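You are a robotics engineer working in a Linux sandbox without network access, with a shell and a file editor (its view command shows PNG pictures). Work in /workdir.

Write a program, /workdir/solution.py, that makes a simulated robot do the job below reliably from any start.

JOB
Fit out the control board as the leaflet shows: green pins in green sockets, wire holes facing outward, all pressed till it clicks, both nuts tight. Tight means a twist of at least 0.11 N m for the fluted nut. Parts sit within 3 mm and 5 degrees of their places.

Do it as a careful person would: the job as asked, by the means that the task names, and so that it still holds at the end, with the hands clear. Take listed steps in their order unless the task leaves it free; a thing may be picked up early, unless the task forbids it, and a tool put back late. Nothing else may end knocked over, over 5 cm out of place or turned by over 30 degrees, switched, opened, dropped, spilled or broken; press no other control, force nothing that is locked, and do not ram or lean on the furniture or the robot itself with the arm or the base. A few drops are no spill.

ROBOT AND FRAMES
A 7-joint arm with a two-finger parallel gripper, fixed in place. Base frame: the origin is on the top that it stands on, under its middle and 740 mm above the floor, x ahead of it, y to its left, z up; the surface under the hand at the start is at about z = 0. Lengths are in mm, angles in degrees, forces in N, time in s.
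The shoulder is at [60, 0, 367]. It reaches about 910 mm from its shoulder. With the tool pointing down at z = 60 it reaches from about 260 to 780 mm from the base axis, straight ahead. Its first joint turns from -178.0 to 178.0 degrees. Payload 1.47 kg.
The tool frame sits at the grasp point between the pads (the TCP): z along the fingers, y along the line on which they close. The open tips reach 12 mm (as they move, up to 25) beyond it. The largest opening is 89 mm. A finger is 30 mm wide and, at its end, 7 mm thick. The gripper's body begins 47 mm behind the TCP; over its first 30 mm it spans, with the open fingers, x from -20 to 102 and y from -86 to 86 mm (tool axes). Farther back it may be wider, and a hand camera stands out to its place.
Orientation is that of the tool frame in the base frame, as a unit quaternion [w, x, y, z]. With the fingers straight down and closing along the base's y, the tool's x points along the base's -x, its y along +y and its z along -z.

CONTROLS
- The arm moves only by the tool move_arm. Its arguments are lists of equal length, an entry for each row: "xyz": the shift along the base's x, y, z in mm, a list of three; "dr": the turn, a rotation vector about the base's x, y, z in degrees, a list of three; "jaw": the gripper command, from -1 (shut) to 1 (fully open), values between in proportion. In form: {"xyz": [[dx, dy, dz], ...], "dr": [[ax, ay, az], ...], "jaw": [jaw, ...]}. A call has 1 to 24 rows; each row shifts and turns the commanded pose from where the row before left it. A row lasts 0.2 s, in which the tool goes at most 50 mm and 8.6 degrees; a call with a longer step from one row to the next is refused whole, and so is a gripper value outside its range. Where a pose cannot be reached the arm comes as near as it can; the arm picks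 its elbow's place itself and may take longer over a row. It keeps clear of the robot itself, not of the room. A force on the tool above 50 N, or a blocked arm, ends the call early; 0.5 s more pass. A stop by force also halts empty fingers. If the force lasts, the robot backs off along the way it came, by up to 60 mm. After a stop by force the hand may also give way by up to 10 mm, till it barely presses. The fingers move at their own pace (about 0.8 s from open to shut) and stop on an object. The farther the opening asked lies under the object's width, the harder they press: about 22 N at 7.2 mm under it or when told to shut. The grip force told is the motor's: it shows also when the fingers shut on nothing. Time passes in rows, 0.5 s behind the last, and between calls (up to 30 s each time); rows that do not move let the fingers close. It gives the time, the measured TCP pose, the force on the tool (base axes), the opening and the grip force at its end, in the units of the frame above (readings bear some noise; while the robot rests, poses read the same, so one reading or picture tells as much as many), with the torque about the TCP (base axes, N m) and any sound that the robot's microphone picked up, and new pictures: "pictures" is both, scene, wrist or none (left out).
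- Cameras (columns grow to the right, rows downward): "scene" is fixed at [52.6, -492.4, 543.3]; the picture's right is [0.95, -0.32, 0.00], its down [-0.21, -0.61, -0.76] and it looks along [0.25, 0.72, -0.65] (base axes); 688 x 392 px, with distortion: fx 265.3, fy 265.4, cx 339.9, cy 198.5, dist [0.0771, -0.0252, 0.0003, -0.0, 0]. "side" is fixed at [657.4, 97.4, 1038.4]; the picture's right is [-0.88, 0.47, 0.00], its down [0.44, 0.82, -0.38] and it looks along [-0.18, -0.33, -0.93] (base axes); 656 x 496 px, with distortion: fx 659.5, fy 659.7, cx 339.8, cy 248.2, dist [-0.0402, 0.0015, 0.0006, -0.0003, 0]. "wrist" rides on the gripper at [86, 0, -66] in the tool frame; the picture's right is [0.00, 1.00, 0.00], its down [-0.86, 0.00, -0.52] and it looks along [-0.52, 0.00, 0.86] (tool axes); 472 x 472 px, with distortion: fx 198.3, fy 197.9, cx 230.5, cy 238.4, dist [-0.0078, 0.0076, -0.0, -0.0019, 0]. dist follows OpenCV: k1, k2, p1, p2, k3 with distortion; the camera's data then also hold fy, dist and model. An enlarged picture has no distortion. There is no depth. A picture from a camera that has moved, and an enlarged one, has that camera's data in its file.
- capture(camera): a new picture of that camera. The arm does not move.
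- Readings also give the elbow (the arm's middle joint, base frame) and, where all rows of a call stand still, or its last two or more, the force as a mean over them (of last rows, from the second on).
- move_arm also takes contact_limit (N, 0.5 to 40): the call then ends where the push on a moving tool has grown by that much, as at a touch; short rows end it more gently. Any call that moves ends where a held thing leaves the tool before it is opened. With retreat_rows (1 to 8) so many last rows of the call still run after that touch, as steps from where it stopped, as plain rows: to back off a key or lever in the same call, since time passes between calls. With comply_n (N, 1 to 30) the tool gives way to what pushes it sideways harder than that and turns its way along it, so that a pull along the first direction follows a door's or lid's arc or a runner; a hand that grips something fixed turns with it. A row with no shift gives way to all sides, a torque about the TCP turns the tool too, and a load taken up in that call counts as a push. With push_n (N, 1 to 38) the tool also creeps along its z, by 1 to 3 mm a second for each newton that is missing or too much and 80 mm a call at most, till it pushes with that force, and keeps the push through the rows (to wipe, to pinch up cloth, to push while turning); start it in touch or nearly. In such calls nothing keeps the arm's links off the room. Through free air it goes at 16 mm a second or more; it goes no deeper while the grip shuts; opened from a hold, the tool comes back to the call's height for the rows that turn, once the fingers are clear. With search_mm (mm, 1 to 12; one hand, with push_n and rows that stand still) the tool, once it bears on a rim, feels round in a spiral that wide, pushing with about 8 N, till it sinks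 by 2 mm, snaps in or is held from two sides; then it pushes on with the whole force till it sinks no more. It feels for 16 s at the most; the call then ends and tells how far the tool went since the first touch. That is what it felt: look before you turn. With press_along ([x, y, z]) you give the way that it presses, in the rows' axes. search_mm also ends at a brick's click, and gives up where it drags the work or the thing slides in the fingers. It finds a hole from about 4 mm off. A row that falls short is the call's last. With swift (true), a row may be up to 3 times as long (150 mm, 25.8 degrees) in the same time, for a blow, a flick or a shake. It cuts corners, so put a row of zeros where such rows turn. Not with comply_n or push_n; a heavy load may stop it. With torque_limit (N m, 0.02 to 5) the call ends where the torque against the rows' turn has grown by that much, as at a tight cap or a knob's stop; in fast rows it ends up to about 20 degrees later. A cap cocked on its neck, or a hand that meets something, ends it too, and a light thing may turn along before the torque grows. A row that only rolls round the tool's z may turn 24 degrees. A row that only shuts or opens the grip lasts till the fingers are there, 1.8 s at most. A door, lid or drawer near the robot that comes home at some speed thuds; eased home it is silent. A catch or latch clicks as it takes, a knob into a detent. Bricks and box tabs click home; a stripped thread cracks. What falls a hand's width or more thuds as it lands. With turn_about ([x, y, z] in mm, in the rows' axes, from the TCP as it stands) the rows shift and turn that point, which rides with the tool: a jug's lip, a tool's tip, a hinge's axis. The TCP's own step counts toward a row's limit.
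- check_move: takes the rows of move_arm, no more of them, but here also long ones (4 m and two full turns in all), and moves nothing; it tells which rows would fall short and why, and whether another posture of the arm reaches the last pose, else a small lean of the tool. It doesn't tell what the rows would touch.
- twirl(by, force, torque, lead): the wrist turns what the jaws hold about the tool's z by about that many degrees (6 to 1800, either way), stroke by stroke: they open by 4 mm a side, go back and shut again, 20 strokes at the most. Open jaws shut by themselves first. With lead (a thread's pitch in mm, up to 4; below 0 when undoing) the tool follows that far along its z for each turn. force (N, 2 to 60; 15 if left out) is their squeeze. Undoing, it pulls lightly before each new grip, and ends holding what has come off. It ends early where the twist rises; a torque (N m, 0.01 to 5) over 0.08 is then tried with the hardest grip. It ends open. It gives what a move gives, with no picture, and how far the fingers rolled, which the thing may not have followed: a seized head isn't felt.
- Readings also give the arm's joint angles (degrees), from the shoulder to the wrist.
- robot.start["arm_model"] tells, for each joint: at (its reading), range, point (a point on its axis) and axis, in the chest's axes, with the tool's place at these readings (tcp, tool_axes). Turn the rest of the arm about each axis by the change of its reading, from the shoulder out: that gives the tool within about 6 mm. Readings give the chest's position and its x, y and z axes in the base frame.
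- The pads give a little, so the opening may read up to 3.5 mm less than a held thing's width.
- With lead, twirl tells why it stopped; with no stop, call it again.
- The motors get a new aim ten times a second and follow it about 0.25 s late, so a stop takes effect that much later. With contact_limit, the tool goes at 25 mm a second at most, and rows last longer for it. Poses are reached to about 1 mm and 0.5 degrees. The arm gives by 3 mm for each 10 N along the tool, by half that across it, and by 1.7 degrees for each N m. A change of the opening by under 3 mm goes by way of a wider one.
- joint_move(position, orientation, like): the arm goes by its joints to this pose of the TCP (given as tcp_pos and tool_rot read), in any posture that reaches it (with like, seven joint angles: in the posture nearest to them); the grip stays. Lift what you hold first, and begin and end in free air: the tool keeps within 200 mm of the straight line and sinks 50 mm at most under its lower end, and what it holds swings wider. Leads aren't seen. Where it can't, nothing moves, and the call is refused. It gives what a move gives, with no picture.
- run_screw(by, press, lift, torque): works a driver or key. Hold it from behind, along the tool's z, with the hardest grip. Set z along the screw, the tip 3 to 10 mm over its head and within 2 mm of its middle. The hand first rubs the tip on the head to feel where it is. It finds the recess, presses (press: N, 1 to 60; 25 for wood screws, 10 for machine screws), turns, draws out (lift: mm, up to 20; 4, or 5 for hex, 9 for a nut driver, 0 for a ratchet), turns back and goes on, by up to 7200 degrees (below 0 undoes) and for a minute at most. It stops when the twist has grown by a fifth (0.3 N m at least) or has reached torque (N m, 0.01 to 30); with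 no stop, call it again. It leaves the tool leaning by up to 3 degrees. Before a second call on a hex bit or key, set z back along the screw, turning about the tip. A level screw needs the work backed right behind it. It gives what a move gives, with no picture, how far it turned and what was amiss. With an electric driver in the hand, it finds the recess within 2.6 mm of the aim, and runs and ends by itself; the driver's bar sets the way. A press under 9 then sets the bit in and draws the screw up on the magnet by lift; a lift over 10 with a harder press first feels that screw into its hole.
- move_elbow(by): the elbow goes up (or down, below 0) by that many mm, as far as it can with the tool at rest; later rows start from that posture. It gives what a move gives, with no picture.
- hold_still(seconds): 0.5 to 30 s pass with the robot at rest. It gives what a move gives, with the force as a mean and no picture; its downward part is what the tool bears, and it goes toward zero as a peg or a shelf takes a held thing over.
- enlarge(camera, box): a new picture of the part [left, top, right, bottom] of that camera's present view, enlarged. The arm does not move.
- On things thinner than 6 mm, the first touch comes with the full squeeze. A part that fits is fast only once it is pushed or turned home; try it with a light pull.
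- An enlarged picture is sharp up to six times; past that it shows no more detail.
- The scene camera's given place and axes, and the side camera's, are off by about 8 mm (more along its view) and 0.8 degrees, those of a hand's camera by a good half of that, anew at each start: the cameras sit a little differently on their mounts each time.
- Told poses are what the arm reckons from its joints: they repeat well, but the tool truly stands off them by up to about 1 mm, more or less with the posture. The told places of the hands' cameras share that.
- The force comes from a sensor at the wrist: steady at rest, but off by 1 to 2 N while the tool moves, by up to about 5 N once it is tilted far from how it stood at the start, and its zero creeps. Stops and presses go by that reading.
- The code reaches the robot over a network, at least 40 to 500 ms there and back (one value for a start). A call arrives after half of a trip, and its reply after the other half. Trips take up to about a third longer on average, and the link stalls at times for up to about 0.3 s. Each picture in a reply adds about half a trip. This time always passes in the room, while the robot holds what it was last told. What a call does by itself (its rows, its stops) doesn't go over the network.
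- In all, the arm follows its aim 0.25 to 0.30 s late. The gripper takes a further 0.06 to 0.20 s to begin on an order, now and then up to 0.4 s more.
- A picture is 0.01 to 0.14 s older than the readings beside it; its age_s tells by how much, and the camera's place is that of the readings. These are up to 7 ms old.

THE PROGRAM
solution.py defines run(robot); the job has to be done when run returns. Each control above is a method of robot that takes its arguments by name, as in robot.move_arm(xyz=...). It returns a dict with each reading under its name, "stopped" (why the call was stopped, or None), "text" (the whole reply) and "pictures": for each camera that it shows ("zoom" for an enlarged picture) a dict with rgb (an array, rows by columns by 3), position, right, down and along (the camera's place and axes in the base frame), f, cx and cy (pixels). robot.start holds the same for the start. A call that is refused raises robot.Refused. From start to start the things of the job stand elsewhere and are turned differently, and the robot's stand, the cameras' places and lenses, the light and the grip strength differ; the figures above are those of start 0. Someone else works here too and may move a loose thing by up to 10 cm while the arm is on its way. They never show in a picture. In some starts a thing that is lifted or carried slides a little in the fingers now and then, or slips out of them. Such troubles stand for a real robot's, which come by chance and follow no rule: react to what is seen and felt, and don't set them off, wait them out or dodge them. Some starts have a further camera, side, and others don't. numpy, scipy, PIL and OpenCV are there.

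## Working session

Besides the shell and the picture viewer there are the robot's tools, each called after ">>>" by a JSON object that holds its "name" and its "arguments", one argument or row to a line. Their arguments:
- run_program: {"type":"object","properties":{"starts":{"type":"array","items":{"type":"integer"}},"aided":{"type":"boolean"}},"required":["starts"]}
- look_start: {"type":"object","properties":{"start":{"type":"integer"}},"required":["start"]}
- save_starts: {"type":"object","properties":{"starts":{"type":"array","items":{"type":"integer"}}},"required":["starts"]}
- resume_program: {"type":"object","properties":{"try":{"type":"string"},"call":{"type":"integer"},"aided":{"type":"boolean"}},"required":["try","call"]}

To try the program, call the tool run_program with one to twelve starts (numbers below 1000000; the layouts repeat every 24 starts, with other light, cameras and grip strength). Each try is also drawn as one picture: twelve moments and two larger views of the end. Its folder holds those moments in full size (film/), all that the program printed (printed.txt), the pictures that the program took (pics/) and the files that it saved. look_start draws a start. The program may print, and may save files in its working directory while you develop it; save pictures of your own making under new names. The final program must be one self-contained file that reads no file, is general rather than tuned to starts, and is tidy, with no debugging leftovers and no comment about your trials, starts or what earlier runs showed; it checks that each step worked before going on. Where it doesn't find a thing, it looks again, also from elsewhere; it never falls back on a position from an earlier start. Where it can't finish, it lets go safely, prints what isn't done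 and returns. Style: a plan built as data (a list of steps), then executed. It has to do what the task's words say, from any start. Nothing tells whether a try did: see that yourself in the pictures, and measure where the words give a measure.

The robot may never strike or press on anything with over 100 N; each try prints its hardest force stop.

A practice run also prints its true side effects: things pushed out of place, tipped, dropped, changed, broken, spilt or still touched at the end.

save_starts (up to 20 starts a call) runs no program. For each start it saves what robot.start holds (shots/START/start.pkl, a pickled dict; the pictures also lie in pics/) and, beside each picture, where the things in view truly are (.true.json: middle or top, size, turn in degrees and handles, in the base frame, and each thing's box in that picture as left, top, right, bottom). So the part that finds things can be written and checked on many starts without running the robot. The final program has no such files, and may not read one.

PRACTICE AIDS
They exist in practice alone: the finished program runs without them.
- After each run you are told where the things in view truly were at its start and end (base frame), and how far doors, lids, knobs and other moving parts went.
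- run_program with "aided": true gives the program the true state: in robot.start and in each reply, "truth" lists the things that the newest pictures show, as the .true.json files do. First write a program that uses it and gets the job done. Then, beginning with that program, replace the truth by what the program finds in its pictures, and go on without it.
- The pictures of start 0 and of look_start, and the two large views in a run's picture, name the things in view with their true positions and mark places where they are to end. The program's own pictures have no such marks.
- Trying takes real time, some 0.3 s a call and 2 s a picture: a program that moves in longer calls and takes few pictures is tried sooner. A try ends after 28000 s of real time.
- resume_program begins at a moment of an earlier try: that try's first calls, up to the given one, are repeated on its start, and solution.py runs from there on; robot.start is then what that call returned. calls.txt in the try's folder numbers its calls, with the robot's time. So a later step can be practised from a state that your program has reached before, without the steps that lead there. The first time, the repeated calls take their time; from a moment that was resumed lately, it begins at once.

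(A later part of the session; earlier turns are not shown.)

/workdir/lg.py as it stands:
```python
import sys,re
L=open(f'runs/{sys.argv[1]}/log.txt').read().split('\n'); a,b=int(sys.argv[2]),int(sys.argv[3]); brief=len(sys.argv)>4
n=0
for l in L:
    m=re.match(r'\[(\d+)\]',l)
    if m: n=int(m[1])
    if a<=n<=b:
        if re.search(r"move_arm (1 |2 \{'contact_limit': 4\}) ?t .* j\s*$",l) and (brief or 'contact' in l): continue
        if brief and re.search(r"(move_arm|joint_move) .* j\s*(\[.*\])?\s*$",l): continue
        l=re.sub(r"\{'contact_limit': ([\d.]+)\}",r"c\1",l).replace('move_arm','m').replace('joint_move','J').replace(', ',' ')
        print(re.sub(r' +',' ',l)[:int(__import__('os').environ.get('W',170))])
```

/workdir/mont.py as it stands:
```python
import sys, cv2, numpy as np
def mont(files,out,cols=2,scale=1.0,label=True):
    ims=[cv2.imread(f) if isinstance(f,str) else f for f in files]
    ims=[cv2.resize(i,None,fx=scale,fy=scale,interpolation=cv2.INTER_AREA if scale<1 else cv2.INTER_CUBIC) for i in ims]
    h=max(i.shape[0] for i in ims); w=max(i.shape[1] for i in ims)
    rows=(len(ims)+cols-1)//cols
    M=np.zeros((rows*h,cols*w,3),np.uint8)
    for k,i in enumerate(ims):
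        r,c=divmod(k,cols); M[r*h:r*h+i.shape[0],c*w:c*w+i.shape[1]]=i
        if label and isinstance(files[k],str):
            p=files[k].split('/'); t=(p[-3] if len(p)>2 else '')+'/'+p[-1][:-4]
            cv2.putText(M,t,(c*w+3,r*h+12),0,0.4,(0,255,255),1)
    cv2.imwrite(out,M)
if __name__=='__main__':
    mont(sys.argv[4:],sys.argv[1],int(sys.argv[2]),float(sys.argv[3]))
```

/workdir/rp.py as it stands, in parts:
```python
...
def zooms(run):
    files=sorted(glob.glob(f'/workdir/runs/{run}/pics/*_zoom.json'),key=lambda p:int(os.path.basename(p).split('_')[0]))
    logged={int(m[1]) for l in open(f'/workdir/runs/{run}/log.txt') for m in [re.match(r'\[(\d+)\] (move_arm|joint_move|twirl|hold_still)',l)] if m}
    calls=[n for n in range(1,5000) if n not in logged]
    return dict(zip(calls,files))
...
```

```bash
cd /workdir && W=200 python3 lg.py 032_start26 630 700 b | head -70; ls runs/032_start26 | grep -E "v06[3-9]" | head -40
```

```text
[632] DROPPED terminal block in BED hover at [207.74 480.29 108.92]
[632] !! check_hold TROUBLE the green terminal block has slipped out of the fingers
[632] !! line_up TROUBLE the green terminal block has slipped out of the fingers
[632] !! attempt TROUBLE the green terminal block has slipped out of the fingers
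[636] sight BOARD d [ 0.02 -0.25 -0.07] [ 0.01 -0.07 -0.07] q 0.76 a 0.71
[640] askew GREEN_TERMINAL at [212.79 449.45 29.3 ] tilt 161 q 0.64 a 0.78 3.9s TRUE terminal block d [-4.79 26.55 -1.3 ] yaw -83.0 tilt 0
[640] -- likenesses green terminal block [array([213. 449. 29.])] 6s
[644] search GREEN_TERMINAL 5 at [212.98 445.74 12.1 ] yaw 88 tilt 0 q 0.23 a 0.18 0.4s
[644] askew GREEN_TERMINAL at [212.57 448.17 26.72] tilt 160 q 0.69 a 0.68 4.7s TRUE terminal block d [-4.57 27.83 1.28] yaw -83.0 tilt 0
[647] triangulated GREEN_TERMINAL moved [0. 0. 0.] tilt 160 TRUE terminal block d [-4.57 27.83 1.28] yaw -83.0 tilt 0
[647] -- examine True TRUE terminal block d [-4.79 26.55 -1.3 ] yaw -83.0 tilt 0 11s
[647] -- seek green terminal block True 17s
[647] -- recover 19s
[652] sight BOARD d [-0.14 0.15 0. ] [-0.02 -0.01 0.01] q 0.75 a 0.80
[653] sight GREEN_TERMINAL d [-0.05 -0.19 -0. ] [ 0.25 -0.27 -0.11] q 0.85 a 0.73
[653] search GREEN_TERMINAL 1 at [213.29 449.17 24.65] yaw -82 tilt 0 q 0.32 a 0.50 0.2s
[653] sight GREEN_TERMINAL d [-0.01 0.02 -0.02] [1.17 0.18 0.01] q 0.72 a 0.74
[653] -- look_again flip q 0.83/0.73 a 0.73/0.72 yaw -80 TRUE terminal block d [-4.41 27.89 1.17] yaw -83.0 tilt 0 1s
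[653] -- standing_in False 4s
[653] -- choose terminal block in BED: at [212.41 448.11 26.83] lean 19/None w 12.7 cost -2.7 ROUGH 2s
[657] sight BOARD d [ 0.44 -0.07 -0. ] [ 0.01 -0.04 -0.06] q 0.69 a 0.80
[658] sight GREEN_TERMINAL d [ 0.04 0.46 -0. ] [-0.06 -0.34 0.48] q 0.25 a 0.33
[658] search GREEN_TERMINAL 5 at [212.81 447.65 20.73] yaw -92 tilt 90 q 0.41 a 0.42 0.5s
[658] sight GREEN_TERMINAL d [-0.28 0.13 -0.28] [-1.45 1.11 0.97] q 0.45 a 0.44
[658] !! look_again TROUBLE the green terminal block is not where it was expected
[658] !! attempt TROUBLE the green terminal block is not where it was expected
[662] sight BOARD d [-0.56 -0.14 -0.05] [ 0.01 -0.06 0.04] q 0.76 a 0.71
[666] askew GREEN_TERMINAL at [212.69 447.65 28.14] tilt 171 q 0.75 a 0.76 3.5s TRUE terminal block d [-4.69 28.35 -0.14] yaw -83.0 tilt 0
[666] -- likenesses green terminal block [array([213. 448. 28.])] 5s
[670] search GREEN_TERMINAL 5 at [211.95 444.75 12.09] yaw -83 tilt 0 q 0.28 a 0.25 0.4s
[670] askew GREEN_TERMINAL at [213.16 448.96 31.65] tilt 169 q 0.75 a 0.69 4.1s TRUE terminal block d [-5.16 27.04 -3.65] yaw -83.0 tilt 0
[673] triangulated GREEN_TERMINAL moved [0. 0. 0.] tilt 169 TRUE terminal block d [-5.16 27.04 -3.65] yaw -83.0 tilt 0
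[673] -- examine True TRUE terminal block d [-4.69 28.35 -0.14] yaw -83.0 tilt 0 10s
[673] -- seek green terminal block True 15s
[673] -- recover 18s
[678] sight BOARD d [0.14 0.09 0. ] [-0.02 0.01 0. ] q 0.76 a 0.81
[679] sight GREEN_TERMINAL d [-0.24 -0.44 0.01] [-0.79 0.42 0.5 ] q 0.74 a 0.77
[679] search GREEN_TERMINAL 1 at [214.27 450.94 30.44] yaw 98 tilt 0 q 0.31 a 0.39 0.2s
[679] sight GREEN_TERMINAL d [ 0.03 -0.27 -0.02] [-1.29 -0.19 0.05] q 0.78 a 0.76
[679] -- look_again flip q 0.74/0.71 a 0.77/0.76 yaw 99 TRUE terminal block d [-5.08 27.38 -3.76] yaw -83.0 tilt 0 1s
[679] -- standing_in False 3s
[679] -- choose terminal block in BED: at [213.08 448.62 31.76] lean 19/None w 12.5 cost -2.5 ROUGH 2s
[683] sight BOARD d [ 0.07 0.11 -0. ] [-0. -0.02 0.05] q 0.75 a 0.56
[684] sight GREEN_TERMINAL d [ 0.3 -0.27 0. ] [ 0.06 -0.06 0.12] q 0.69 a 0.52
[684] search GREEN_TERMINAL 1 at [211.6 448.39 30.32] yaw 8 tilt 0 q 0.27 a 0.34 0.2s
[684] sight GREEN_TERMINAL d [-0.27 0.03 0.05] [ 0.2 -1.44 0.32] q 0.28 a 0.49
[684] -- look_again flip q 0.51/0.53 a 0.53/0.51 yaw 99 TRUE terminal block d [-5.41 27.6 -3.74] yaw -83.0 tilt 0 1s
[686] sight GREEN_TERMINAL d [ 0.02 2.26 -0.09] [ 0.03 2.05 -0.62] q 0.48 a 0.70
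[686] -- look_again flip q 0.55/0.49 a 0.69/0.68 yaw 99 TRUE terminal block d [-5.43 25.35 -3.65] yaw -83.0 tilt 0 1s
[692] !! close_on TROUBLE the fingers did not close on the green terminal block as planned
[692] !! attempt TROUBLE the fingers did not close on the green terminal block as planned
[698] sight BOARD d [-0.04 -0.06 0.08] [ 0.01 -0.07 -0.06] q 0.76 a 0.70
[698] -- recover 3s
v0636_BOARD.jpg
v0640_a_GREEN_TERMINAL.jpg
v0644_a_GREEN_TERMINAL.jpg
v0644_s_GREEN_TERMINAL.jpg
v0647_t_GREEN_TERMINAL.jpg
v0652_BOARD.jpg
v0653_GREEN_TERMINAL.jpg
v0653_s_GREEN_TERMINAL.jpg
v0657_BOARD.jpg
v0658_GREEN_TERMINAL.jpg
v0658_s_GREEN_TERMINAL.jpg
v0662_BOARD.jpg
v0666_a_GREEN_TERMINAL.jpg
v0670_a_GREEN_TERMINAL.jpg
v0670_s_GREEN_TERMINAL.jpg
v0673_t_GREEN_TERMINAL.jpg
v0678_BOARD.jpg
v0679_GREEN_TERMINAL.jpg
v0679_s_GREEN_TERMINAL.jpg
v0683_BOARD.jpg
v0684_GREEN_TERMINAL.jpg
v0684_s_GREEN_TERMINAL.jpg
v0686_GREEN_TERMINAL.jpg
v0698_BOARD.jpg
```

```bash
cd /workdir && grep -n "DROPPED" runs/032_start28/log.txt | cut -c1-200; W=220 python3 lg.py 032_start28 0 3000 b | grep -A70 DROPPED | head -130
```

```text
213:[154] DROPPED radio module hover at [ 345.65 -201.64  105.96]
[154] DROPPED radio module hover at [ 345.65 -201.64 105.96]
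[154] !! check_hold TROUBLE the radio module has slipped out of the fingers
[154] !! line_up TROUBLE the radio module has slipped out of the fingers
[154] !! attempt TROUBLE the radio module has slipped out of the fingers
[155] J t 258.4 [474.3 -262.2 255.9] F [-0.1 -0.1 0.0] w 16.8 0.0 j [-59 0 26 134 0 30 0] DEV 26 
[158] sight BOARD d [0.57 0.1 0.1 ] [-0.04 -0.03 -0.07] q 0.78 a 0.71
[162] askew RADIO at [ 312.77 -167.07 12.68] tilt 36 q 0.09 a 0.04 6.4s TRUE radio module d [-29.77 18.07 1.32] yaw 88.0 tilt 160
[162] -- likenesses radio module [] 9s
[166] -- leads radio module [array([ 388. -183. 22.]) array([ 396. -224. 23.]) array([ 409. -195. 31.]) array([ 424. -235. 22.])] 1s
[170] search RADIO 6 at [ 380.61 -192.91 11.54] yaw 169 tilt 70 q 0.25 a 0.04 1.5s
[170] askew RADIO at [ 386.27 -197.1 35.6 ] tilt 54 q 0.30 a 0.32 11.6s TRUE extruder driver d [ 9.73 -55.9 -6.6 ] yaw -180.0 tilt 0
[170] -- examine False TRUE extruder driver d [ 7.64 -69.59 7.19] yaw -180.0 tilt 0 15s
[174] search RADIO 6 at [ 401.04 -239.66 11.53] yaw 3 tilt 70 q 0.29 a 0.04 1.6s
[174] askew RADIO at [ 404.68 -241.66 40.34] tilt 80 q 0.20 a -0.42 11.6s TRUE extruder driver d [ -8.68 -11.34 -11.34] yaw -180.0 tilt 0
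[174] -- examine False TRUE extruder driver d [ -0.21 -28.8 5.7 ] yaw -180.0 tilt 0 18s
[178] search RADIO 6 at [ 419.02 -204.02 8.8 ] yaw 165 tilt 90 q 0.07 a 0.16 1.4s
[178] askew RADIO at [ 415.26 -183.92 30.07] tilt 100 q 0.13 a -0.39 10.8s TRUE terminal block d [ 48.74 -18.08 -2.07] yaw 180.0 tilt 0
[178] -- examine False TRUE terminal block d [55.07 -7.24 -2.94] yaw 180.0 tilt 0 17s
[182] search RADIO 6 at [ 422.16 -243.17 11.53] yaw -180 tilt 70 q 0.29 a 0.09 1.3s
[182] askew RADIO at [ 429.56 -252.35 37.98] tilt 115 q 0.36 a 0.19 12.6s TRUE axis driver d [20.44 -0.65 -8.98] yaw -180.0 tilt 0
[182] -- examine False TRUE axis driver d [ 25.64 -18.35 6.81] yaw -180.0 tilt 0 19s
[186] -- leads radio module [array([ 356. -187. 11.]) array([ 399. -225. 23.]) array([ 401. -237. 21.]) array([ 427. -237. 21.])] 1s
[190] search RADIO 6 at [ 377.29 -187.13 7.2 ] yaw -172 tilt 0 q 0.09 a 0.46 1.5s
[190] askew RADIO at [ 374.66 -190.23 39.19] tilt 87 q 0.27 a 0.05 11.4s TRUE extruder driver d [ 21.34 -62.77 -10.19] yaw -180.0 tilt 0
[190] -- examine False TRUE flat fuse d [-8.88 75.39 -8.15] yaw 67.0 tilt 90 15s
[194] search RADIO 6 at [ 409.52 -251.58 7.2 ] yaw 0 tilt 0 q 0.00 a -1.00 1.2s
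[194] askew RADIO at [ 408.06 -256.3 37.23] tilt 102 q 0.31 a 0.13 12.1s TRUE extruder driver d [-12.06 3.3 -8.23] yaw -180.0 tilt 0
[194] -- examine False TRUE extruder driver d [ -4.87 -15.61 7.66] yaw -180.0 tilt 0 18s
[197] -- leads radio module [array([ 374. -209. 31.]) array([ 395. -227. 24.]) array([ 397. -239. 22.]) array([ 409. -189. 22.])] 1s
[201] search RADIO 6 at [ 377.43 -195.12 7.2 ] yaw 180 tilt 0 q 0.00 a -1.00 1.0s
[201] askew RADIO at [ 382.6 -201.68 36.11] tilt 50 q 0.36 a 0.16 10.1s TRUE extruder driver d [ 13.4 -51.32 -7.11] yaw -180.0 tilt 0
[201] -- examine False TRUE extruder driver d [ 21.57 -44.35 -2.47] yaw -180.0 tilt 0 14s
[205] search RADIO 6 at [ 407.95 -204.11 8.8 ] yaw 75 tilt 90 q 0.21 a 0.25 1.2s
[205] askew RADIO at [ 415.08 -181.57 29.65] tilt 100 q 0.13 a -0.37 9.9s TRUE terminal block d [ 48.92 -20.43 -1.65] yaw 180.0 tilt 0
[205] -- examine False TRUE terminal block d [ 54.9 -12.88 5.84] yaw 180.0 tilt 0 15s
[208] -- leads radio module [array([ 479. -223. 23.]) array([ 495. -186. 22.])] 0s
[212] search RADIO 6 at [ 490.85 -241.32 11.53] yaw 18 tilt 70 q 0.19 a 0.15 1.4s
[212] askew RADIO at [ 484.35 -228.82 27.45] tilt 65 q 0.10 a -0.30 9.7s TRUE axis driver d [ 19.65 -24.18 1.55] yaw 180.0 tilt 0
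[212] -- examine False TRUE terminal block d [-15.04 20.78 4.67] yaw 180.0 tilt 0 13s
[216] search RADIO 6 at [ 494.07 -190.85 11.53] yaw 92 tilt 70 q 0.15 a -0.68 1.3s
[216] askew RADIO at [ 499.71 -182.64 29.24] tilt 97 q 0.17 a -0.40 9.0s TRUE terminal block d [-35.71 -19.36 -1.24] yaw 180.0 tilt 0
[216] -- examine False TRUE terminal block d [-31.02 -15.67 6. ] yaw 180.0 tilt 0 14s
[219] -- leads radio module [array([ 375. -250. 68.]) array([ 412. -184. 22.]) array([ 437. -184. 23.]) array([ 466. -185. 23.])] 1s
[223] search RADIO 6 at [ 359.79 -250.5 11.53] yaw 53 tilt 70 q 0.09 a -0.20 1.2s
[223] askew RADIO at [ 362.25 -218.92 26.48] tilt 69 q 0.05 a -0.15 9.1s TRUE extruder driver d [ 33.75 -34.08 2.52] yaw -180.0 tilt 0
[223] -- examine False TRUE extruder driver d [ 21.15 -3.06 -38.53] yaw -180.0 tilt 0 12s
[227] search RADIO 6 at [ 436.52 -200.02 11.53] yaw -72 tilt 70 q 0.17 a 0.06 1.3s
[227] askew RADIO at [ 438.83 -181.09 29.25] tilt 100 q 0.12 a -0.36 10.2s TRUE terminal block d [ 25.17 -20.91 -1.25] yaw 180.0 tilt 0
[227] -- examine False TRUE terminal block d [ 27.33 -17.6 5.45] yaw 180.0 tilt 0 15s
[231] search RADIO 6 at [ 469.44 -182.25 11.53] yaw 64 tilt 70 q 0.10 a -0.34 1.4s
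[231] askew RADIO at [ 468.56 -181.54 29.7 ] tilt 101 q 0.11 a -0.39 9.7s TRUE terminal block d [ -4.56 -20.46 -1.7 ] yaw 180.0 tilt 0
[231] -- examine False TRUE terminal block d [ -1.96 -17.12 5.15] yaw 180.0 tilt 0 16s
[234] -- leads radio module [] 1s
[237] -- leads radio module [array([ 468. -183. 22.]) array([ 497. -183. 22.]) array([ 902. -133. 7.])] 1s
[237] -- examine False TRUE tall spacer d [-241.49 -179.04 9.38] yaw -108.0 tilt 0 0s
[240] -- leads radio module [array([ 57. -230. 5.]) array([ 67. -314. 6.]) array([ 67. -371. 6.]) array([ -7. -333. 6.])] 1s
[244] search RADIO 6 at [ 66.33 -246.09 11.53] yaw -3 tilt 70 q 0.05 a 0.11 1.0s
[244] -- examine False TRUE fluted nut d [159.96 -29.82 0.79] yaw -113.0 tilt 0 3s
[250] search RADIO 6 at [ 75. -316.35 11.53] yaw -139 tilt 70 q 0.11 a -0.10 1.3s
[250] -- examine False TRUE fluted nut d [150.4 54.15 0.27] yaw -113.0 tilt 0 5s
[254] search RADIO 6 at [ 70.35 -371.15 11.53] yaw 141 tilt 70 q 0.14 a -0.20 1.4s
[254] -- examine False TRUE fluted nut d [149.94 111.33 -0.14] yaw -113.0 tilt 0 4s
[258] search RADIO 6 at [ -4.29 -333.56 11.53] yaw -7 tilt 70 q 0.08 a -0.08 1.3s
[258] -- examine False TRUE fluted nut d [223.89 73.29 0.25] yaw -113.0 tilt 0 4s
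[261] -- leads radio module [array([ 413. -181. 22.]) array([ 437. -181. 22.]) array([387. 190. 6.]) array([362. 196. 6.])] 1s
[265] search RADIO 6 at [393.34 210.58 7.2 ] yaw -60 tilt 180 q 0.01 a -0.06 1.3s
[265] -- examine False TRUE flat fuse d [ 90.62 -280.75 -3.11] yaw -108.0 tilt 90 4s
[269] search RADIO 6 at [344.91 201.49 11.53] yaw -69 tilt 70 q 0.02 a -0.19 1.3s
[269] -- examine False TRUE flat fuse d [ -14.91 -307.84 -2.93] yaw 67.0 tilt 90 3s
[272] -- leads radio module [array([ 320. -544. 6.])] 0s
[272] -- examine False TRUE axis driver d [140.84 160.18 4.85] yaw 25.0 tilt 0 0s
```

```bash
cd /workdir && R=runs/032_start26; python3 mont.py m.jpg 3 0.9 $R/v0636_BOARD.jpg $R/v0644_a_GREEN_TERMINAL.jpg $R/v0647_t_GREEN_TERMINAL.jpg $R/v0653_GREEN_TERMINAL.jpg $R/v0658_GREEN_TERMINAL.jpg $R/v0686_GREEN_TERMINAL.jpg; cp m.jpg tmp/m1.jpg; R=runs/032_start28; ls $R | grep -E "v01[5-7]"; ls $R/pics | sed -n 1,5p; ls $R/pics | wc -l;  ls $R/pics | grep -E "^0*1(5|6)[0-9]_"
```

```text
v0158_BOARD.jpg
v0162_a_RADIO.jpg
v0170_a_RADIO.jpg
v0170_s_RADIO.jpg
v0174_a_RADIO.jpg
v0174_s_RADIO.jpg
v0178_a_RADIO.jpg
v0178_s_RADIO.jpg
000_scene.json
000_scene.png
000_side.json
000_side.png
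000_wrist.json
362
157_zoom.json
157_zoom.png
158_zoom.json
158_zoom.png
163_zoom.json
163_zoom.png
165_zoom.json
165_zoom.png
```

View /workdir/tmp/m1.jpg

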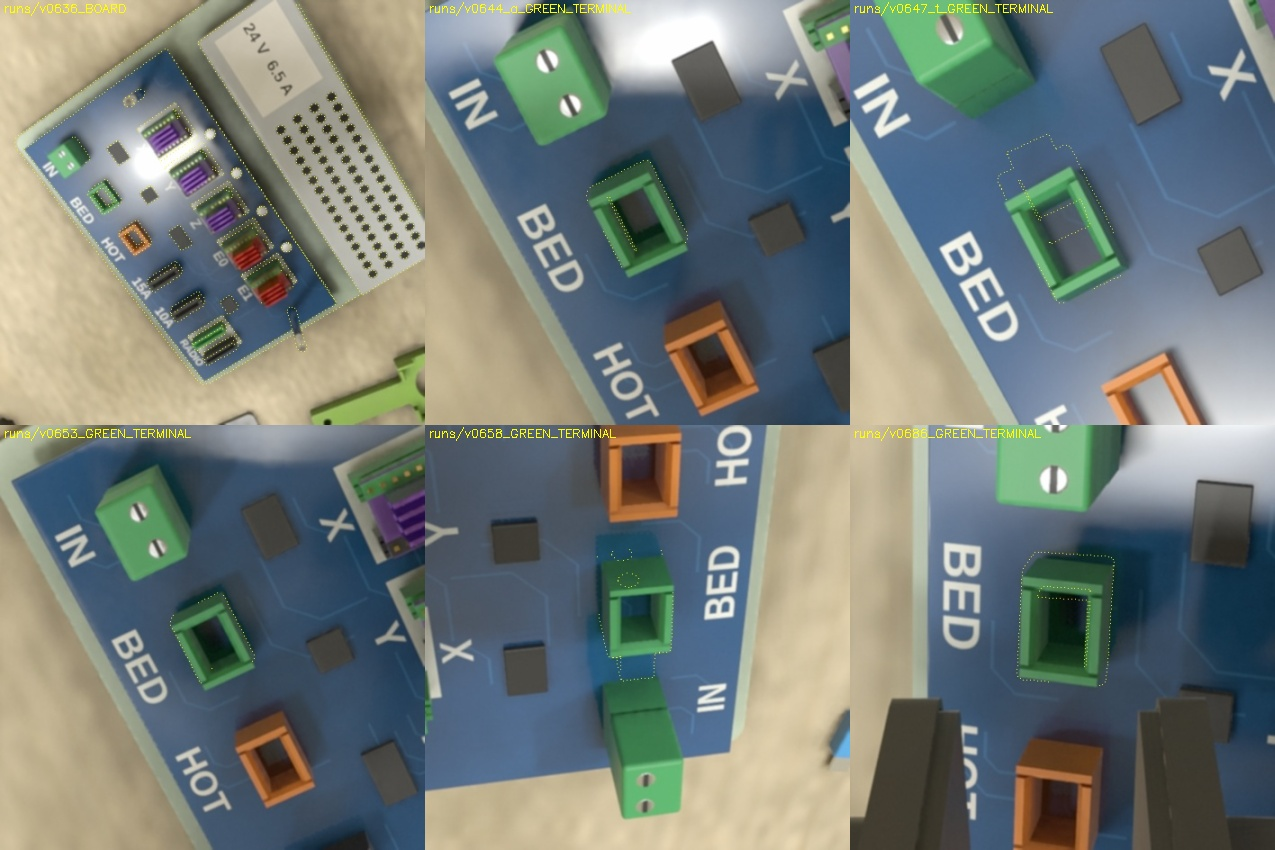

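```bash
cd /workdir && cat src/d_vision.py; cat t_ask.py t_ask2.py; cat rp.py
```

```text
# ---------------------------------------------------------------- pictures

class View:
    """A picture with its pinhole camera; colours are relative to the bench top."""

    def __init__(self, picture, camera, bench):
        self.camera, self.f, self.centre = camera, picture["f"], np.array([picture["cx"], picture["cy"]])
        self.image = cv2.GaussianBlur(picture["rgb"].astype(np.float32), (0, 0), 0.7) / bench.astype(np.float32) + 0.05
        self.size, self.bench = np.array(self.image.shape[1::-1]), bench

    def moved(self, change):
        view = copy(self)
        view.camera = self.camera @ change
        return view

    def project(self, points):
        local = apply(inv(self.camera), points)
        return self.f * local[..., :2] / np.maximum(local[..., 2:], 1.0) + self.centre

    def rays(self, pixels):
        return np.c_[(pixels - self.centre) / self.f, np.ones(len(pixels))] @ self.camera[:3, :3].T

    def on_level(self, pixels, height):
        rays = self.rays(pixels)
        return self.camera[:3, 3] + rays * (height - self.camera[2, 3]) / np.minimum(rays[:, 2:], -1e-3)

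    def depth(self, points):
        return apply(inv(self.camera), points)[..., 2]

    def shows(self, pixels, margin=2):
        return ((pixels >= margin) & (pixels <= self.size - 1 - margin)).all(-1)

    def lookup(self, mask, pixels):
        columns, rows = np.moveaxis(np.clip(np.rint(pixels), 0, self.size - 1).astype(int), -1, 0)
        return mask[rows, columns]

    def sample(self, pixels, blur=0.0):
        pixels = pixels.astype(np.float32)
        image = cv2.GaussianBlur(self.image, (0, 0), blur) if blur > 0.6 else self.image
        return cv2.remap(image, pixels[..., 0], pixels[..., 1], cv2.INTER_LINEAR, borderMode=cv2.BORDER_REPLICATE)


def trace(scene, source, directions):
    """Depth, colour, normal and index of what rays from a source meet in a scene of (body, pose)."""
    count = len(directions)
    depth, colour, normal, index = np.full(count, np.inf), np.zeros(count, int), np.tile(UP, (count, 1)), np.full(count, -1)
    for k, (body, pose) in enumerate(scene):
        origin, rays = apply(inv(pose), source), directions @ pose[:3, :3]
        offsets = body.centres - origin
        near = (offsets @ rays.T / norm(rays, axis=1)) ** 2 > ((offsets ** 2).sum(1) - body.radii ** 2)[:, None]
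        for solid, mask in zip(body.solids, near):
            which = np.flatnonzero(mask)
            if len(which):
                reach, facing = solid.hit(origin, rays[which])
                front = reach < depth[which]
                which = which[front]
                depth[which], colour[which], index[which] = reach[front], solid.colour, k
                normal[which] = facing[front] @ pose[:3, :3].T
    return depth, colour, normal, index


def cast(scene, view, pixels):
    return trace(scene, view.camera[:3, 3], view.rays(pixels))


Edges = namedtuple("Edges", "segment part points pixels normals contrast")
SHADE_BLIND = np.eye(3) - 0.6 / 3


def visible_edges(body, pose, others, view, step=4.0):
    """Points along the body's visible edges, and the change of colour expected across each."""
    ends = view.project(apply(pose, body.ends))
    along = ends[:, 1] - ends[:, 0]
    length = norm(along, axis=1)
    counts = np.where(length > 1.5, np.clip(np.round(length / step), 1, 200), 0).astype(int)
    segment = np.repeat(np.arange(len(counts)), counts)
    part = (np.arange(len(segment)) - (np.cumsum(counts) - counts)[segment] + 0.5) / counts[segment]
    points = body.ends[segment, 0] + part[:, None] * (body.ends[segment, 1] - body.ends[segment, 0])
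    pixels = view.project(apply(pose, points))
    normals = along[segment] @ [[0, 1], [-1, 0]] / length[segment, None]
    edges = [a[view.shows(pixels, 4)] for a in (segment, part, points, pixels, normals)]
    points, pixels, normals = edges[2:]
    probes = np.concatenate([pixels + k * normals for k in (0, -0.4, 0.4, -2.0, 2.0)])
    depth, colour, facing, _ = [a.reshape(5, len(pixels), *a.shape[1:]) for a in cast([(body, pose)] + others, view, probes)]
    bent = (facing[1] * facing[2]).sum(1) < 0.5
    keep = (depth[0] > view.depth(apply(pose, points)) - 0.3) & ((colour[1] != colour[2]) | bent)
    keep &= (colour[3] == colour[1]) & (colour[4] == colour[2])
    keep &= ((facing[3] * facing[1]).sum(1) > 0.5) & ((facing[4] * facing[2]).sum(1) > 0.5) | (colour[1] != colour[2])
    contrast = (COLOUR_MEANS[colour[2]] - COLOUR_MEANS[colour[1]]) @ SHADE_BLIND
    return Edges(*[a[keep] for a in edges], contrast[keep])


def edge_response(view, edges, reach):
    """How much each place on the edges' normals looks like the expected edge."""
    offsets = np.arange(-reach - 3, reach + 4)
    line = edges.pixels[:, None] + offsets[:, None] * edges.normals[:, None]
    tangent = (edges.normals @ [[0, 1], [-1, 0]])[:, None]
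    profile = sum(view.sample(line + k * tangent) for k in (-1.2, 0, 1.2)) / 3
    change = (profile[:, 4:-2] - profile[:, 2:-4]) / ((profile[:, 6:] + profile[:, :-6] + profile[:, 3:-3]) / 3) @ SHADE_BLIND
    size = norm(edges.contrast, axis=1)
    aligned = (change * edges.contrast[:, None]).sum(2) / np.maximum(size, 1e-6)[:, None]
    return np.maximum(np.where(size[:, None] > 0.25, aligned, 0.7 * norm(change, axis=2)), 0)


def edge_peaks(response, expected, spread):
    """The offset and the weight of the best peak near the expected offset on each line."""
    reach = response.shape[1] // 2
    left, mid, right = response[:, :-2], response[:, 1:-1], response[:, 2:]
    place = np.arange(1 - reach, reach) + 0.5 * (left - right) / np.minimum(left - 2 * mid + right, -1e-6)
    strength = np.where((mid >= left) & (mid > right), mid ** 2 / (mid ** 2 + 0.07 ** 2), 0)
    best = (strength * np.sqrt(mid) * np.exp(-0.5 * ((place - expected[:, None]) / spread) ** 2)).argmax(1)
    rows = np.arange(len(best))
    return np.clip(place[rows, best], -reach, reach), strength[rows, best]


def coarse_change(response, slope, leeway):
    """The motion that lays most edges on peaks, tried out along the ways that show most in the picture."""
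    reach, rows = response.shape[1] // 2, np.arange(len(response))[:, None]
    strength = cv2.GaussianBlur((response / (response + 0.15)).astype(np.float32), (2 * reach + 1, 1), reach / 12)
    strength = np.pad(strength - strength.mean(1, keepdims=True), ((0, 0), (1, 1)))
    _, sizes, ways = np.linalg.svd(slope * leeway, full_matrices=False)
    spans = np.minimum(2.0, 0.6 * reach * np.sqrt(len(slope)) / np.maximum(sizes, 1e-9))
    change, grid = np.zeros(6), np.linspace(-1, 1, 21)
    for pair, part in (([0, 1], 1.0), ([2, 3], 0.6), ([0, 1], 0.5), ([2, 3], 0.3)):
        trials = change + np.array(list(product(grid, grid))) @ (part * spans[pair, None] * ways[pair] * leeway)
        offsets = np.clip(np.rint(slope @ trials.T).astype(int) + reach + 1, 0, 2 * reach + 2)
        change = trials[(strength[rows, offsets].mean(0) - 0.005 * ((trials / leeway) ** 2).sum(1)).argmax()]
    return change


Fit = namedtuple("Fit", "pose quality information")


def fit_pose(body, pose, view, leeway, others=(), reaches=(12, 6, 4)):
    """Moves a body till its edges lie on the picture's; leeway tells how far it may shift along and turn about each axis."""
    frame = shift(*apply(pose, body.middle))
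    local, moved, prior = inv(frame) @ pose, np.zeros(6), np.diag(np.array(leeway, float) ** -2)
    for reach in reaches:
        pose = frame @ motion(moved) @ local
        edges = visible_edges(body, pose, list(others), view)
        if len(edges.points) < 12:
            return Fit(pose, 0.0, np.zeros((6, 6)))
        response = edge_response(view, edges, reach)
        nudged = [view.project(apply(frame @ motion(moved + 0.01 * unit) @ local, edges.points)) for unit in np.eye(6)]
        slope = np.stack([((p - edges.pixels) * edges.normals).sum(1) / 0.01 for p in nudged], 1)
        change = coarse_change(response, slope, np.array(leeway, float)) if reach > 5 else np.zeros(6)
        for spread in np.geomspace(max(3.0, reach / 3), max(1.5, reach / 6), 6):
            found, strength = edge_peaks(response, slope @ change, spread)
            weight = strength / (1 + (2.5 * (found - slope @ change) / spread) ** 2) ** 2
            information = 0.15 * (slope.T * weight) @ slope
            change = np.linalg.solve(information + prior, 0.15 * (slope.T * weight) @ found - prior @ moved)
        moved = moved + change
    tolerance = max(1.0, 0.22 * view.f / view.depth(frame[:3, 3]))
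    quality = np.mean(strength * np.exp(-0.5 * ((found - slope @ change) / tolerance) ** 2))
    return Fit(frame @ motion(moved) @ local, quality, information)


"""collects askew-search cases whose true part is within range -> data/ask.pkl"""
from rp import *
NAMES=dict(AXIS_DRIVER='axis driver',EXTRUDER_DRIVER='extruder driver',GREEN_TERMINAL='terminal block',ORANGE_TERMINAL='terminal block',BLUE_FUSE='flat fuse',RED_FUSE='flat fuse',RADIO='radio module',SPACER='tall spacer',BRACKET='fan bracket',NUT='fluted nut',FAN='fan')
out=[]
for f in sorted(glob.glob('runs/*/a[0-9]*.pkl')):
    run=f.split('/')[1]; call=int(os.path.basename(f)[1:5]); D=pickle.load(open(f,'rb')); T=D['truth']
    if not T: continue
    L=T if isinstance(T,list) else T['things']
    known=[apply(p,KINDS[n].body.middle) for n,p in D['scene'] if n in KINDS]
    c=[t for t in L if t['name']==NAMES[D['name']] and all(norm(np.array(t['centre'])-k)>5 for k in known)]
    if not c: t=None
    else: t=min(c,key=lambda t:norm(np.array(t['centre'])-D['near']))
    hit=t is not None and norm((np.array(t['centre'])-D['near'])[:2])<D['within']
    D.update(run=run,call=call,true=t if hit else None); del D['truth']; out.append(D)
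    if hit: print(run,call,D['name'],'within %.0f'%D['within'],t['centre'],t['tilt'])
pickle.dump(out,open('data/ask.pkl','wb')); print(len(out))
from rp import *
import sys,time
from multiprocessing import Pool
if os.path.exists('tmp/new.py') and sys.argv[1]=='new': exec(open('tmp/new.py').read())
C=[c for c in pickle.load(open('data/ask.pkl','rb'))]
pos=[];seen=set()
for c in C:
    if c['true']:
        key=(c['run'],c['name'],tuple(np.round(np.array(c['true']['centre'])/6)),round(c['within']),tuple(np.round(c['camera'][:3,3]/15)) if c['name']=='RADIO' else 0)
        if key not in seen: seen.add(key); pos.append(c)
neg=[c for c in C if not c['true'] and c['run'][:3] in('030','031')][::8]
def scene_of(c):
    return [(KINDS[n].body if n in KINDS else BOARD if n=='BOARD' else fingers_body(88.9),p) for n,p in c['scene']]
def one(c):
    view=view_of(c['run'],c['call'],c['camera'],c['bench']); body=KINDS[c['name']].body; scene=scene_of(c); t=time.time()
    s=search_askew(body,view,c['near'],c['within'],scene); t=time.time()-t
    p=apply(s.pose,body.points); m=(p.min(0)+p.max(0))/2; m=apply(s.pose,body.middle); tilt=angle_between(s.pose[:3,2],UP)
    cv2.imwrite(f"tmp/ask/{c['run']}_{c['call']}.jpg",ov(view,[(body,s.pose)]+scene))
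    if not c['true']: return 'NEG',s.is_convincing(),f"{c['run']} {c['call']} q {s.quality:.2f} a {s.agreement:.2f}"
    d=np.array(c['true']['centre'])-m; ok=norm(d)<4.5 and abs(tilt-c['true']['tilt'])<14 and s.is_convincing()
    return c['name'],ok,f"{c['run']} {c['call']} w{c['within']:.0f} d {d} tilt {tilt:.0f}/{c['true']['tilt']} q {s.quality:.2f} a {s.agreement:.2f} {t:.0f}s"
if __name__=='__main__':
    os.makedirs('tmp/ask',exist_ok=True)
    cases=[c for c in pos+(neg if 'neg' in sys.argv else []) if 'radio' not in sys.argv or c['name']=='RADIO']
    R=Pool(2).map(one,cases,1)
    for r in R:
        if r[1]==(r[0]=='NEG') or 'all' in sys.argv: print(*r)
    print(sum(r[1] for r in R if r[0]!='NEG'),'of',sum(r[0]!='NEG' for r in R),'false',sum(r[1] for r in R if r[0]=='NEG'))
"""replay helpers"""
import pickle,json,glob,os,re,numpy as np,cv2
from mont import mont
for _f in sorted(os.listdir('/workdir/src')):
    if _f.endswith('.py'): exec(compile(open('/workdir/src/'+_f).read(),_f,'exec'))
np.set_printoptions(suppress=True,linewidth=200,precision=2)
KINDS={k:v for k,v in list(globals().items()) if isinstance(v,Kind)}
def sights(run):
    f=open(f'/workdir/runs/{run}/sights.pkl','rb'); L=[]
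    while True:
        try: L.append(pickle.load(f))
        except EOFError: return L
@cache
def zooms(run):
    files=sorted(glob.glob(f'/workdir/runs/{run}/pics/*_zoom.json'),key=lambda p:int(os.path.basename(p).split('_')[0]))
    logged={int(m[1]) for l in open(f'/workdir/runs/{run}/log.txt') for m in [re.match(r'\[(\d+)\] (move_arm|joint_move|twirl|hold_still)',l)] if m}
    calls=[n for n in range(1,5000) if n not in logged]
    return dict(zip(calls,files))
def view_of(run,call,camera,bench):
    p=zooms(run)[call][:-5]
    pic=json.load(open(p+'.json')); pic['rgb']=cv2.imread(p+'.png')[:,:,::-1]
    return View(pic,camera,bench)
def ov(view,scene,which=(0,),S=1):
    rgb=np.clip((view.image-0.05)*view.bench,0,255); im=(255*(rgb[:,:,::-1]/255.)**0.75).astype(np.uint8).copy()
    if S!=1: im=cv2.resize(im,None,fx=S,fy=S,interpolation=cv2.INTER_CUBIC)
    for k in which:
        b,p=scene[k]; e=visible_edges(b,p,[s for i,s in enumerate(scene) if i!=k],view,step=4)
        for u in e.pixels: cv2.circle(im,tuple(np.round((u+0.5)*S-0.5).astype(int).tolist()),0,(0,255,255),-1)
    return im
```

```bash
cd /workdir && R=runs/032_start28; ls $R/pics | sed -n 1,400p | grep png | tr '\n' ' ' | cut -c1-1500; python3 mont.py m.jpg 3 0.9 $R/v0158_BOARD.jpg $R/v0162_a_RADIO.jpg $R/pics/163_zoom.png $R/pics/165_zoom.png $R/pics/169_zoom.png $R/pics/189_zoom.png; cp m.jpg tmp/m1.jpg
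```

```text
000_scene.png 000_side.png 000_wrist.png 008_zoom.png 011_zoom.png 016_zoom.png 022_zoom.png 023_zoom.png 026_zoom.png 027_zoom.png 039_zoom.png 040_zoom.png 045_zoom.png 048_zoom.png 054_zoom.png 061_zoom.png 062_zoom.png 065_zoom.png 066_zoom.png 075_zoom.png 076_zoom.png 081_zoom.png 084_zoom.png 091_zoom.png 097_zoom.png 098_zoom.png 100_zoom.png 101_zoom.png 110_zoom.png 111_zoom.png 116_zoom.png 118_zoom.png 124_zoom.png 130_zoom.png 131_zoom.png 133_zoom.png 134_zoom.png 139_zoom.png 141_zoom.png 149_zoom.png 157_zoom.png 158_zoom.png 163_zoom.png 165_zoom.png 173_zoom.png 187_zoom.png 192_zoom.png 196_zoom.png 201_zoom.png 206_zoom.png 211_zoom.png 216_zoom.png 221_zoom.png 225_zoom.png 230_zoom.png 233_zoom.png 238_zoom.png 242_zoom.png 246_zoom.png 250_zoom.png 254_zoom.png 258_zoom.png 262_zoom.png 266_zoom.png 271_zoom.png 274_zoom.png 277_zoom.png 281_zoom.png 285_zoom.png 291_zoom.png 295_zoom.png 299_zoom.png 303_zoom.png 307_zoom.png 311_zoom.png 314_zoom.png 317_zoom.png 321_zoom.png 326_zoom.png 330_zoom.png 334_zoom.png 338_zoom.png 342_zoom.png 347_zoom.png 351_zoom.png 355_zoom.png 360_zoom.png 364_zoom.png 368_zoom.png 373_zoom.png 377_zoom.png 381_zoom.png 386_zoom.png 390_zoom.png 394_zoom.png 398_zoom.png 403_zoom.png 407_zoom.png 411_zoom.png 415_zoom.png 420_zoom.png 423_zoom.png 427_zoom.png 431_zoom.png 435_zoom.png 439_zoom.png 442_zoom.png 446_zoom.png 450_zoom.png 454_zoom.png 458_zoom.png 461_zoom.png 465_zoom.png 469_zoom.png 472_zoom.png 476[ WARN:0@0.023] global loadsave.cpp:275 findDecoder imread_('runs/032_start28/pics/169_zoom.png'): can't open/read file: check file path/integrity
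[ WARN:0@0.023] global loadsave.cpp:275 findDecoder imread_('runs/032_start28/pics/189_zoom.png'): can't open/read file: check file path/integrity
Traceback (most recent call last):
  File "/workdir/mont.py", line 15, in <module>
    mont(sys.argv[4:],sys.argv[1],int(sys.argv[2]),float(sys.argv[3]))
    ~~~~^^^^^^^^^^^^^^^^^^^^^^^^^^^^^^^^^^^^^^^^^^^^^^^^^^^^^^^^^^^^^^
  File "/workdir/mont.py", line 4, in mont
    ims=[cv2.resize(i,None,fx=scale,fy=scale,interpolation=cv2.INTER_AREA if scale<1 else cv2.INTER_CUBIC) for i in ims]
         ~~~~~~~~~~^^^^^^^^^^^^^^^^^^^^^^^^^^^^^^^^^^^^^^^^^^^^^^^^^^^^^^^^^^^^^^^^^^^^^^^^^^^^^^^^^^^^^^^
cv2.error: OpenCV(4.12.0) /io/opencv/modules/imgproc/src/resize.cpp:4208: error: (-215:Assertion failed) !ssize.empty() in function 'resize'
```

```bash
cd /workdir && python3 - <<'E'
from rp import *
z=zooms('032_start28'); R='runs/032_start28/'
fs=[R+'v0158_BOARD.jpg',R+'v0162_a_RADIO.jpg']+[z[c][:-5]+'.png' for c in (166,186,197,208)]
print(fs); mont(fs,'tmp/m1.jpg',3,0.9)
E
```

```text
['runs/032_start28/v0158_BOARD.jpg', 'runs/032_start28/v0162_a_RADIO.jpg', '/workdir/runs/032_start28/pics/196_zoom.png', '/workdir/runs/032_start28/pics/221_zoom.png', '/workdir/runs/032_start28/pics/233_zoom.png', '/workdir/runs/032_start28/pics/246_zoom.png']
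```

View /workdir/tmp/m1.jpg

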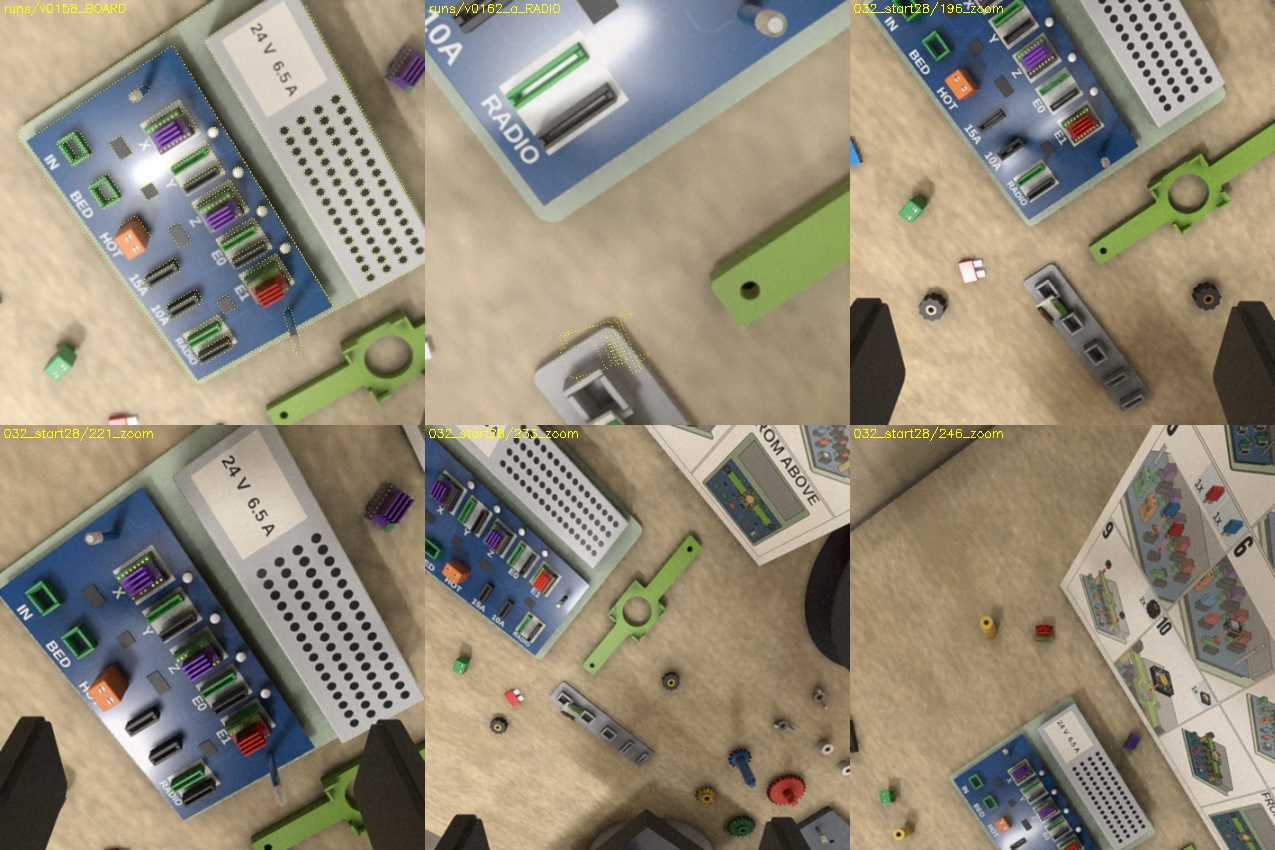

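```bash
cd /workdir && python3 t_ask.py | tail -12; cat src/f_eye.py | sed -n 1,84p; grep -n "def sight_board" -A14 src/*.py
```

```text
031_start28 345 RADIO within 13 [380.0, -203.0, 28.0] 19
031_start28 472 RADIO within 35 [380.0, -203.0, 28.0] 19
031_start28 677 RADIO within 35 [380.0, -203.0, 28.0] 19
031_start28 852 RADIO within 35 [380.0, -203.0, 28.0] 19
032_start26 55 AXIS_DRIVER within 35 [265.0, 436.0, 35.0] 0
032_start26 59 AXIS_DRIVER within 13 [265.0, 436.0, 35.0] 0
032_start26 179 EXTRUDER_DRIVER within 35 [307.0, 359.0, 19.0] 165
032_start26 191 EXTRUDER_DRIVER within 13 [307.0, 359.0, 19.0] 165
032_start26 195 EXTRUDER_DRIVER within 13 [307.0, 359.0, 19.0] 165
032_start26 226 EXTRUDER_DRIVER within 35 [307.0, 359.0, 19.0] 165
032_start26 316 EXTRUDER_DRIVER within 13 [307.0, 359.0, 19.0] 165
1553
# ---------------------------------------------------------------- the hand camera

BOARD = board_body()


def sight_board(pose, view, leeway, others, slack):
    """Fits the board, and makes sure that the fit is not off by one vent of the power supply."""
    best = sight(BOARD, levelled(pose, BOARD_LEVEL), view, leeway, others, slack)
    for rival in [best.pose @ shift(x=side * VENT_PITCH) for side in (-1, 1)]:
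        if agreement(BOARD, rival, view, others)[0] > best.agreement:
            best = max(best, sight(BOARD, rival, view, leeway, others), key=Sighting.merit)
    return best


class Eye:
    """The hand camera.

    mount: its pose on the tool, as told. error: how it truly sits, against that.
    drift: the small shift and turn by which its told poses differ from the arm's readings, wherever the hand is.
    records: the tool's pose as read and the camera's as told, for each picture.
    """

    def __init__(self, robot, arm):
        self.robot, self.arm, self.lens = robot, arm, robot.start["pictures"]["wrist"]
        self.mount, self.error, self.drift = inv(arm.pose) @ pose_of_camera(self.lens), np.eye(4), np.zeros(6)
        self.width, self.bench, self.records = len(self.lens["rgb"]), BENCH, [(arm.pose, pose_of_camera(self.lens))]

    def camera(self, tool):
        return tool @ self.mount @ self.error

    def without_drift(self, told):
        return shift(*-self.drift[:3]) @ turned_about(told[:3, 3], *-self.drift[3:]) @ told

    def tie_to_arm(self):
        """Finds the mount and the drift that make the camera's told poses agree best with the arm's readings."""
        slopes, gaps = [0.15 * np.eye(3, 6)], [np.zeros((3, 2))]
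        for tool, told in self.records:
            due = tool @ self.mount
            slopes.append(np.c_[np.eye(3), due[:3, :3]])
            gaps.append(np.c_[(told - due)[:3, 3], six_of(told @ inv(due))[3:]])
        drift, change = np.split(np.linalg.lstsq(np.vstack(slopes), np.vstack(gaps), rcond=None)[0], 2)
        self.drift, self.mount = drift.T.ravel(), self.mount @ motion(change.T.ravel())

    def learn_error(self, sightings, board):
        """Finds the error, and gives the board's pose, that best explain fits of the board; each comes with its camera as told and as used."""
        def misfits(unknowns):
            terms = [unknowns / [6, 6, 8, 0.6, 0.6, 0.6, 30, 30, 0.35, 0.1, 0.1, 10]]
            for told, used, fit in sightings:
                due = used @ inv(self.without_drift(told) @ motion(unknowns[:6])) @ board @ motion(unknowns[6:])
                misfit = np.r_[apply(due, BOARD.middle) - apply(fit.pose, BOARD.middle), six_of(due @ inv(fit.pose))[3:]]
                spread = inv(fit.information + 1e-6 * np.eye(6)) + np.diag(np.repeat([0.35, 0.08], 3) ** 2)
                terms.append(np.linalg.solve(np.linalg.cholesky(spread), misfit))
            return np.concatenate(terms)

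        self.tie_to_arm()
        best = least_squares(misfits, np.zeros(12), loss="soft_l1").x
        self.error = motion(best[:6])
        return board @ motion(best[6:])

    def enlarge(self, centre, half):
        half = np.clip(half, self.width / 12, self.width / 2 - 1)
        centre = np.clip(centre, half, self.width - half)
        picture = self.robot.enlarge(camera="wrist", box=np.r_[centre - half, centre + half].tolist())["pictures"]["zoom"]
        self.records.append((pose_of_reading(self.arm.reading), pose_of_camera(picture)))
        self.arm.pose = self.without_drift(pose_of_camera(picture)) @ inv(self.mount)
        return View(picture, self.camera(self.arm.pose), self.bench)

    def whole_view(self):
        return self.enlarge(np.full(2, self.width / 2), self.width)

    def hand_mask(self, view):
        mask = np.zeros(view.size[::-1], np.uint8)
        for low, high in hand_boxes(self.arm.opening - 4, self.arm.opening + 4)[:-4]:
            corners = view.project(apply(self.arm.pose, list(product(*zip(low, high)))))
            cv2.fillConvexPoly(mask, cv2.convexHull(corners.astype(np.int32)), 1)
        return cv2.dilate(mask, np.ones((15, 15))) > 0

    def look(self, point, radius):
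        """An enlarged picture of what lies within a radius of a point."""
        x, y, depth = apply(inv(self.camera(self.arm.pose)), point)
        scale = self.lens["f"] / max(depth, 20.0)
        return self.enlarge(np.array([self.lens["cx"] + scale * x, self.lens["cy"] + scale * y]), scale * radius)


src/f_eye.py:6:def sight_board(pose, view, leeway, others, slack):
src/f_eye.py-7-    """Fits the board, and makes sure that the fit is not off by one vent of the power supply."""
src/f_eye.py-8-    best = sight(BOARD, levelled(pose, BOARD_LEVEL), view, leeway, others, slack)
src/f_eye.py-9-    for rival in [best.pose @ shift(x=side * VENT_PITCH) for side in (-1, 1)]:
src/f_eye.py-10-        if agreement(BOARD, rival, view, others)[0] > best.agreement:
src/f_eye.py-11-            best = max(best, sight(BOARD, rival, view, leeway, others), key=Sighting.merit)
src/f_eye.py-12-    return best
src/f_eye.py-13-
src/f_eye.py-14-
src/f_eye.py-15-class Eye:
src/f_eye.py-16-    """The hand camera.
src/f_eye.py-17-
src/f_eye.py-18-    mount: its pose on the tool, as told. error: how it truly sits, against that.
src/f_eye.py-19-    drift: the small shift and turn by which its told poses differ from the arm's readings, wherever the hand is.
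src/f_eye.py-20-    records: the tool's pose as read and the camera's as told, for each picture.
```

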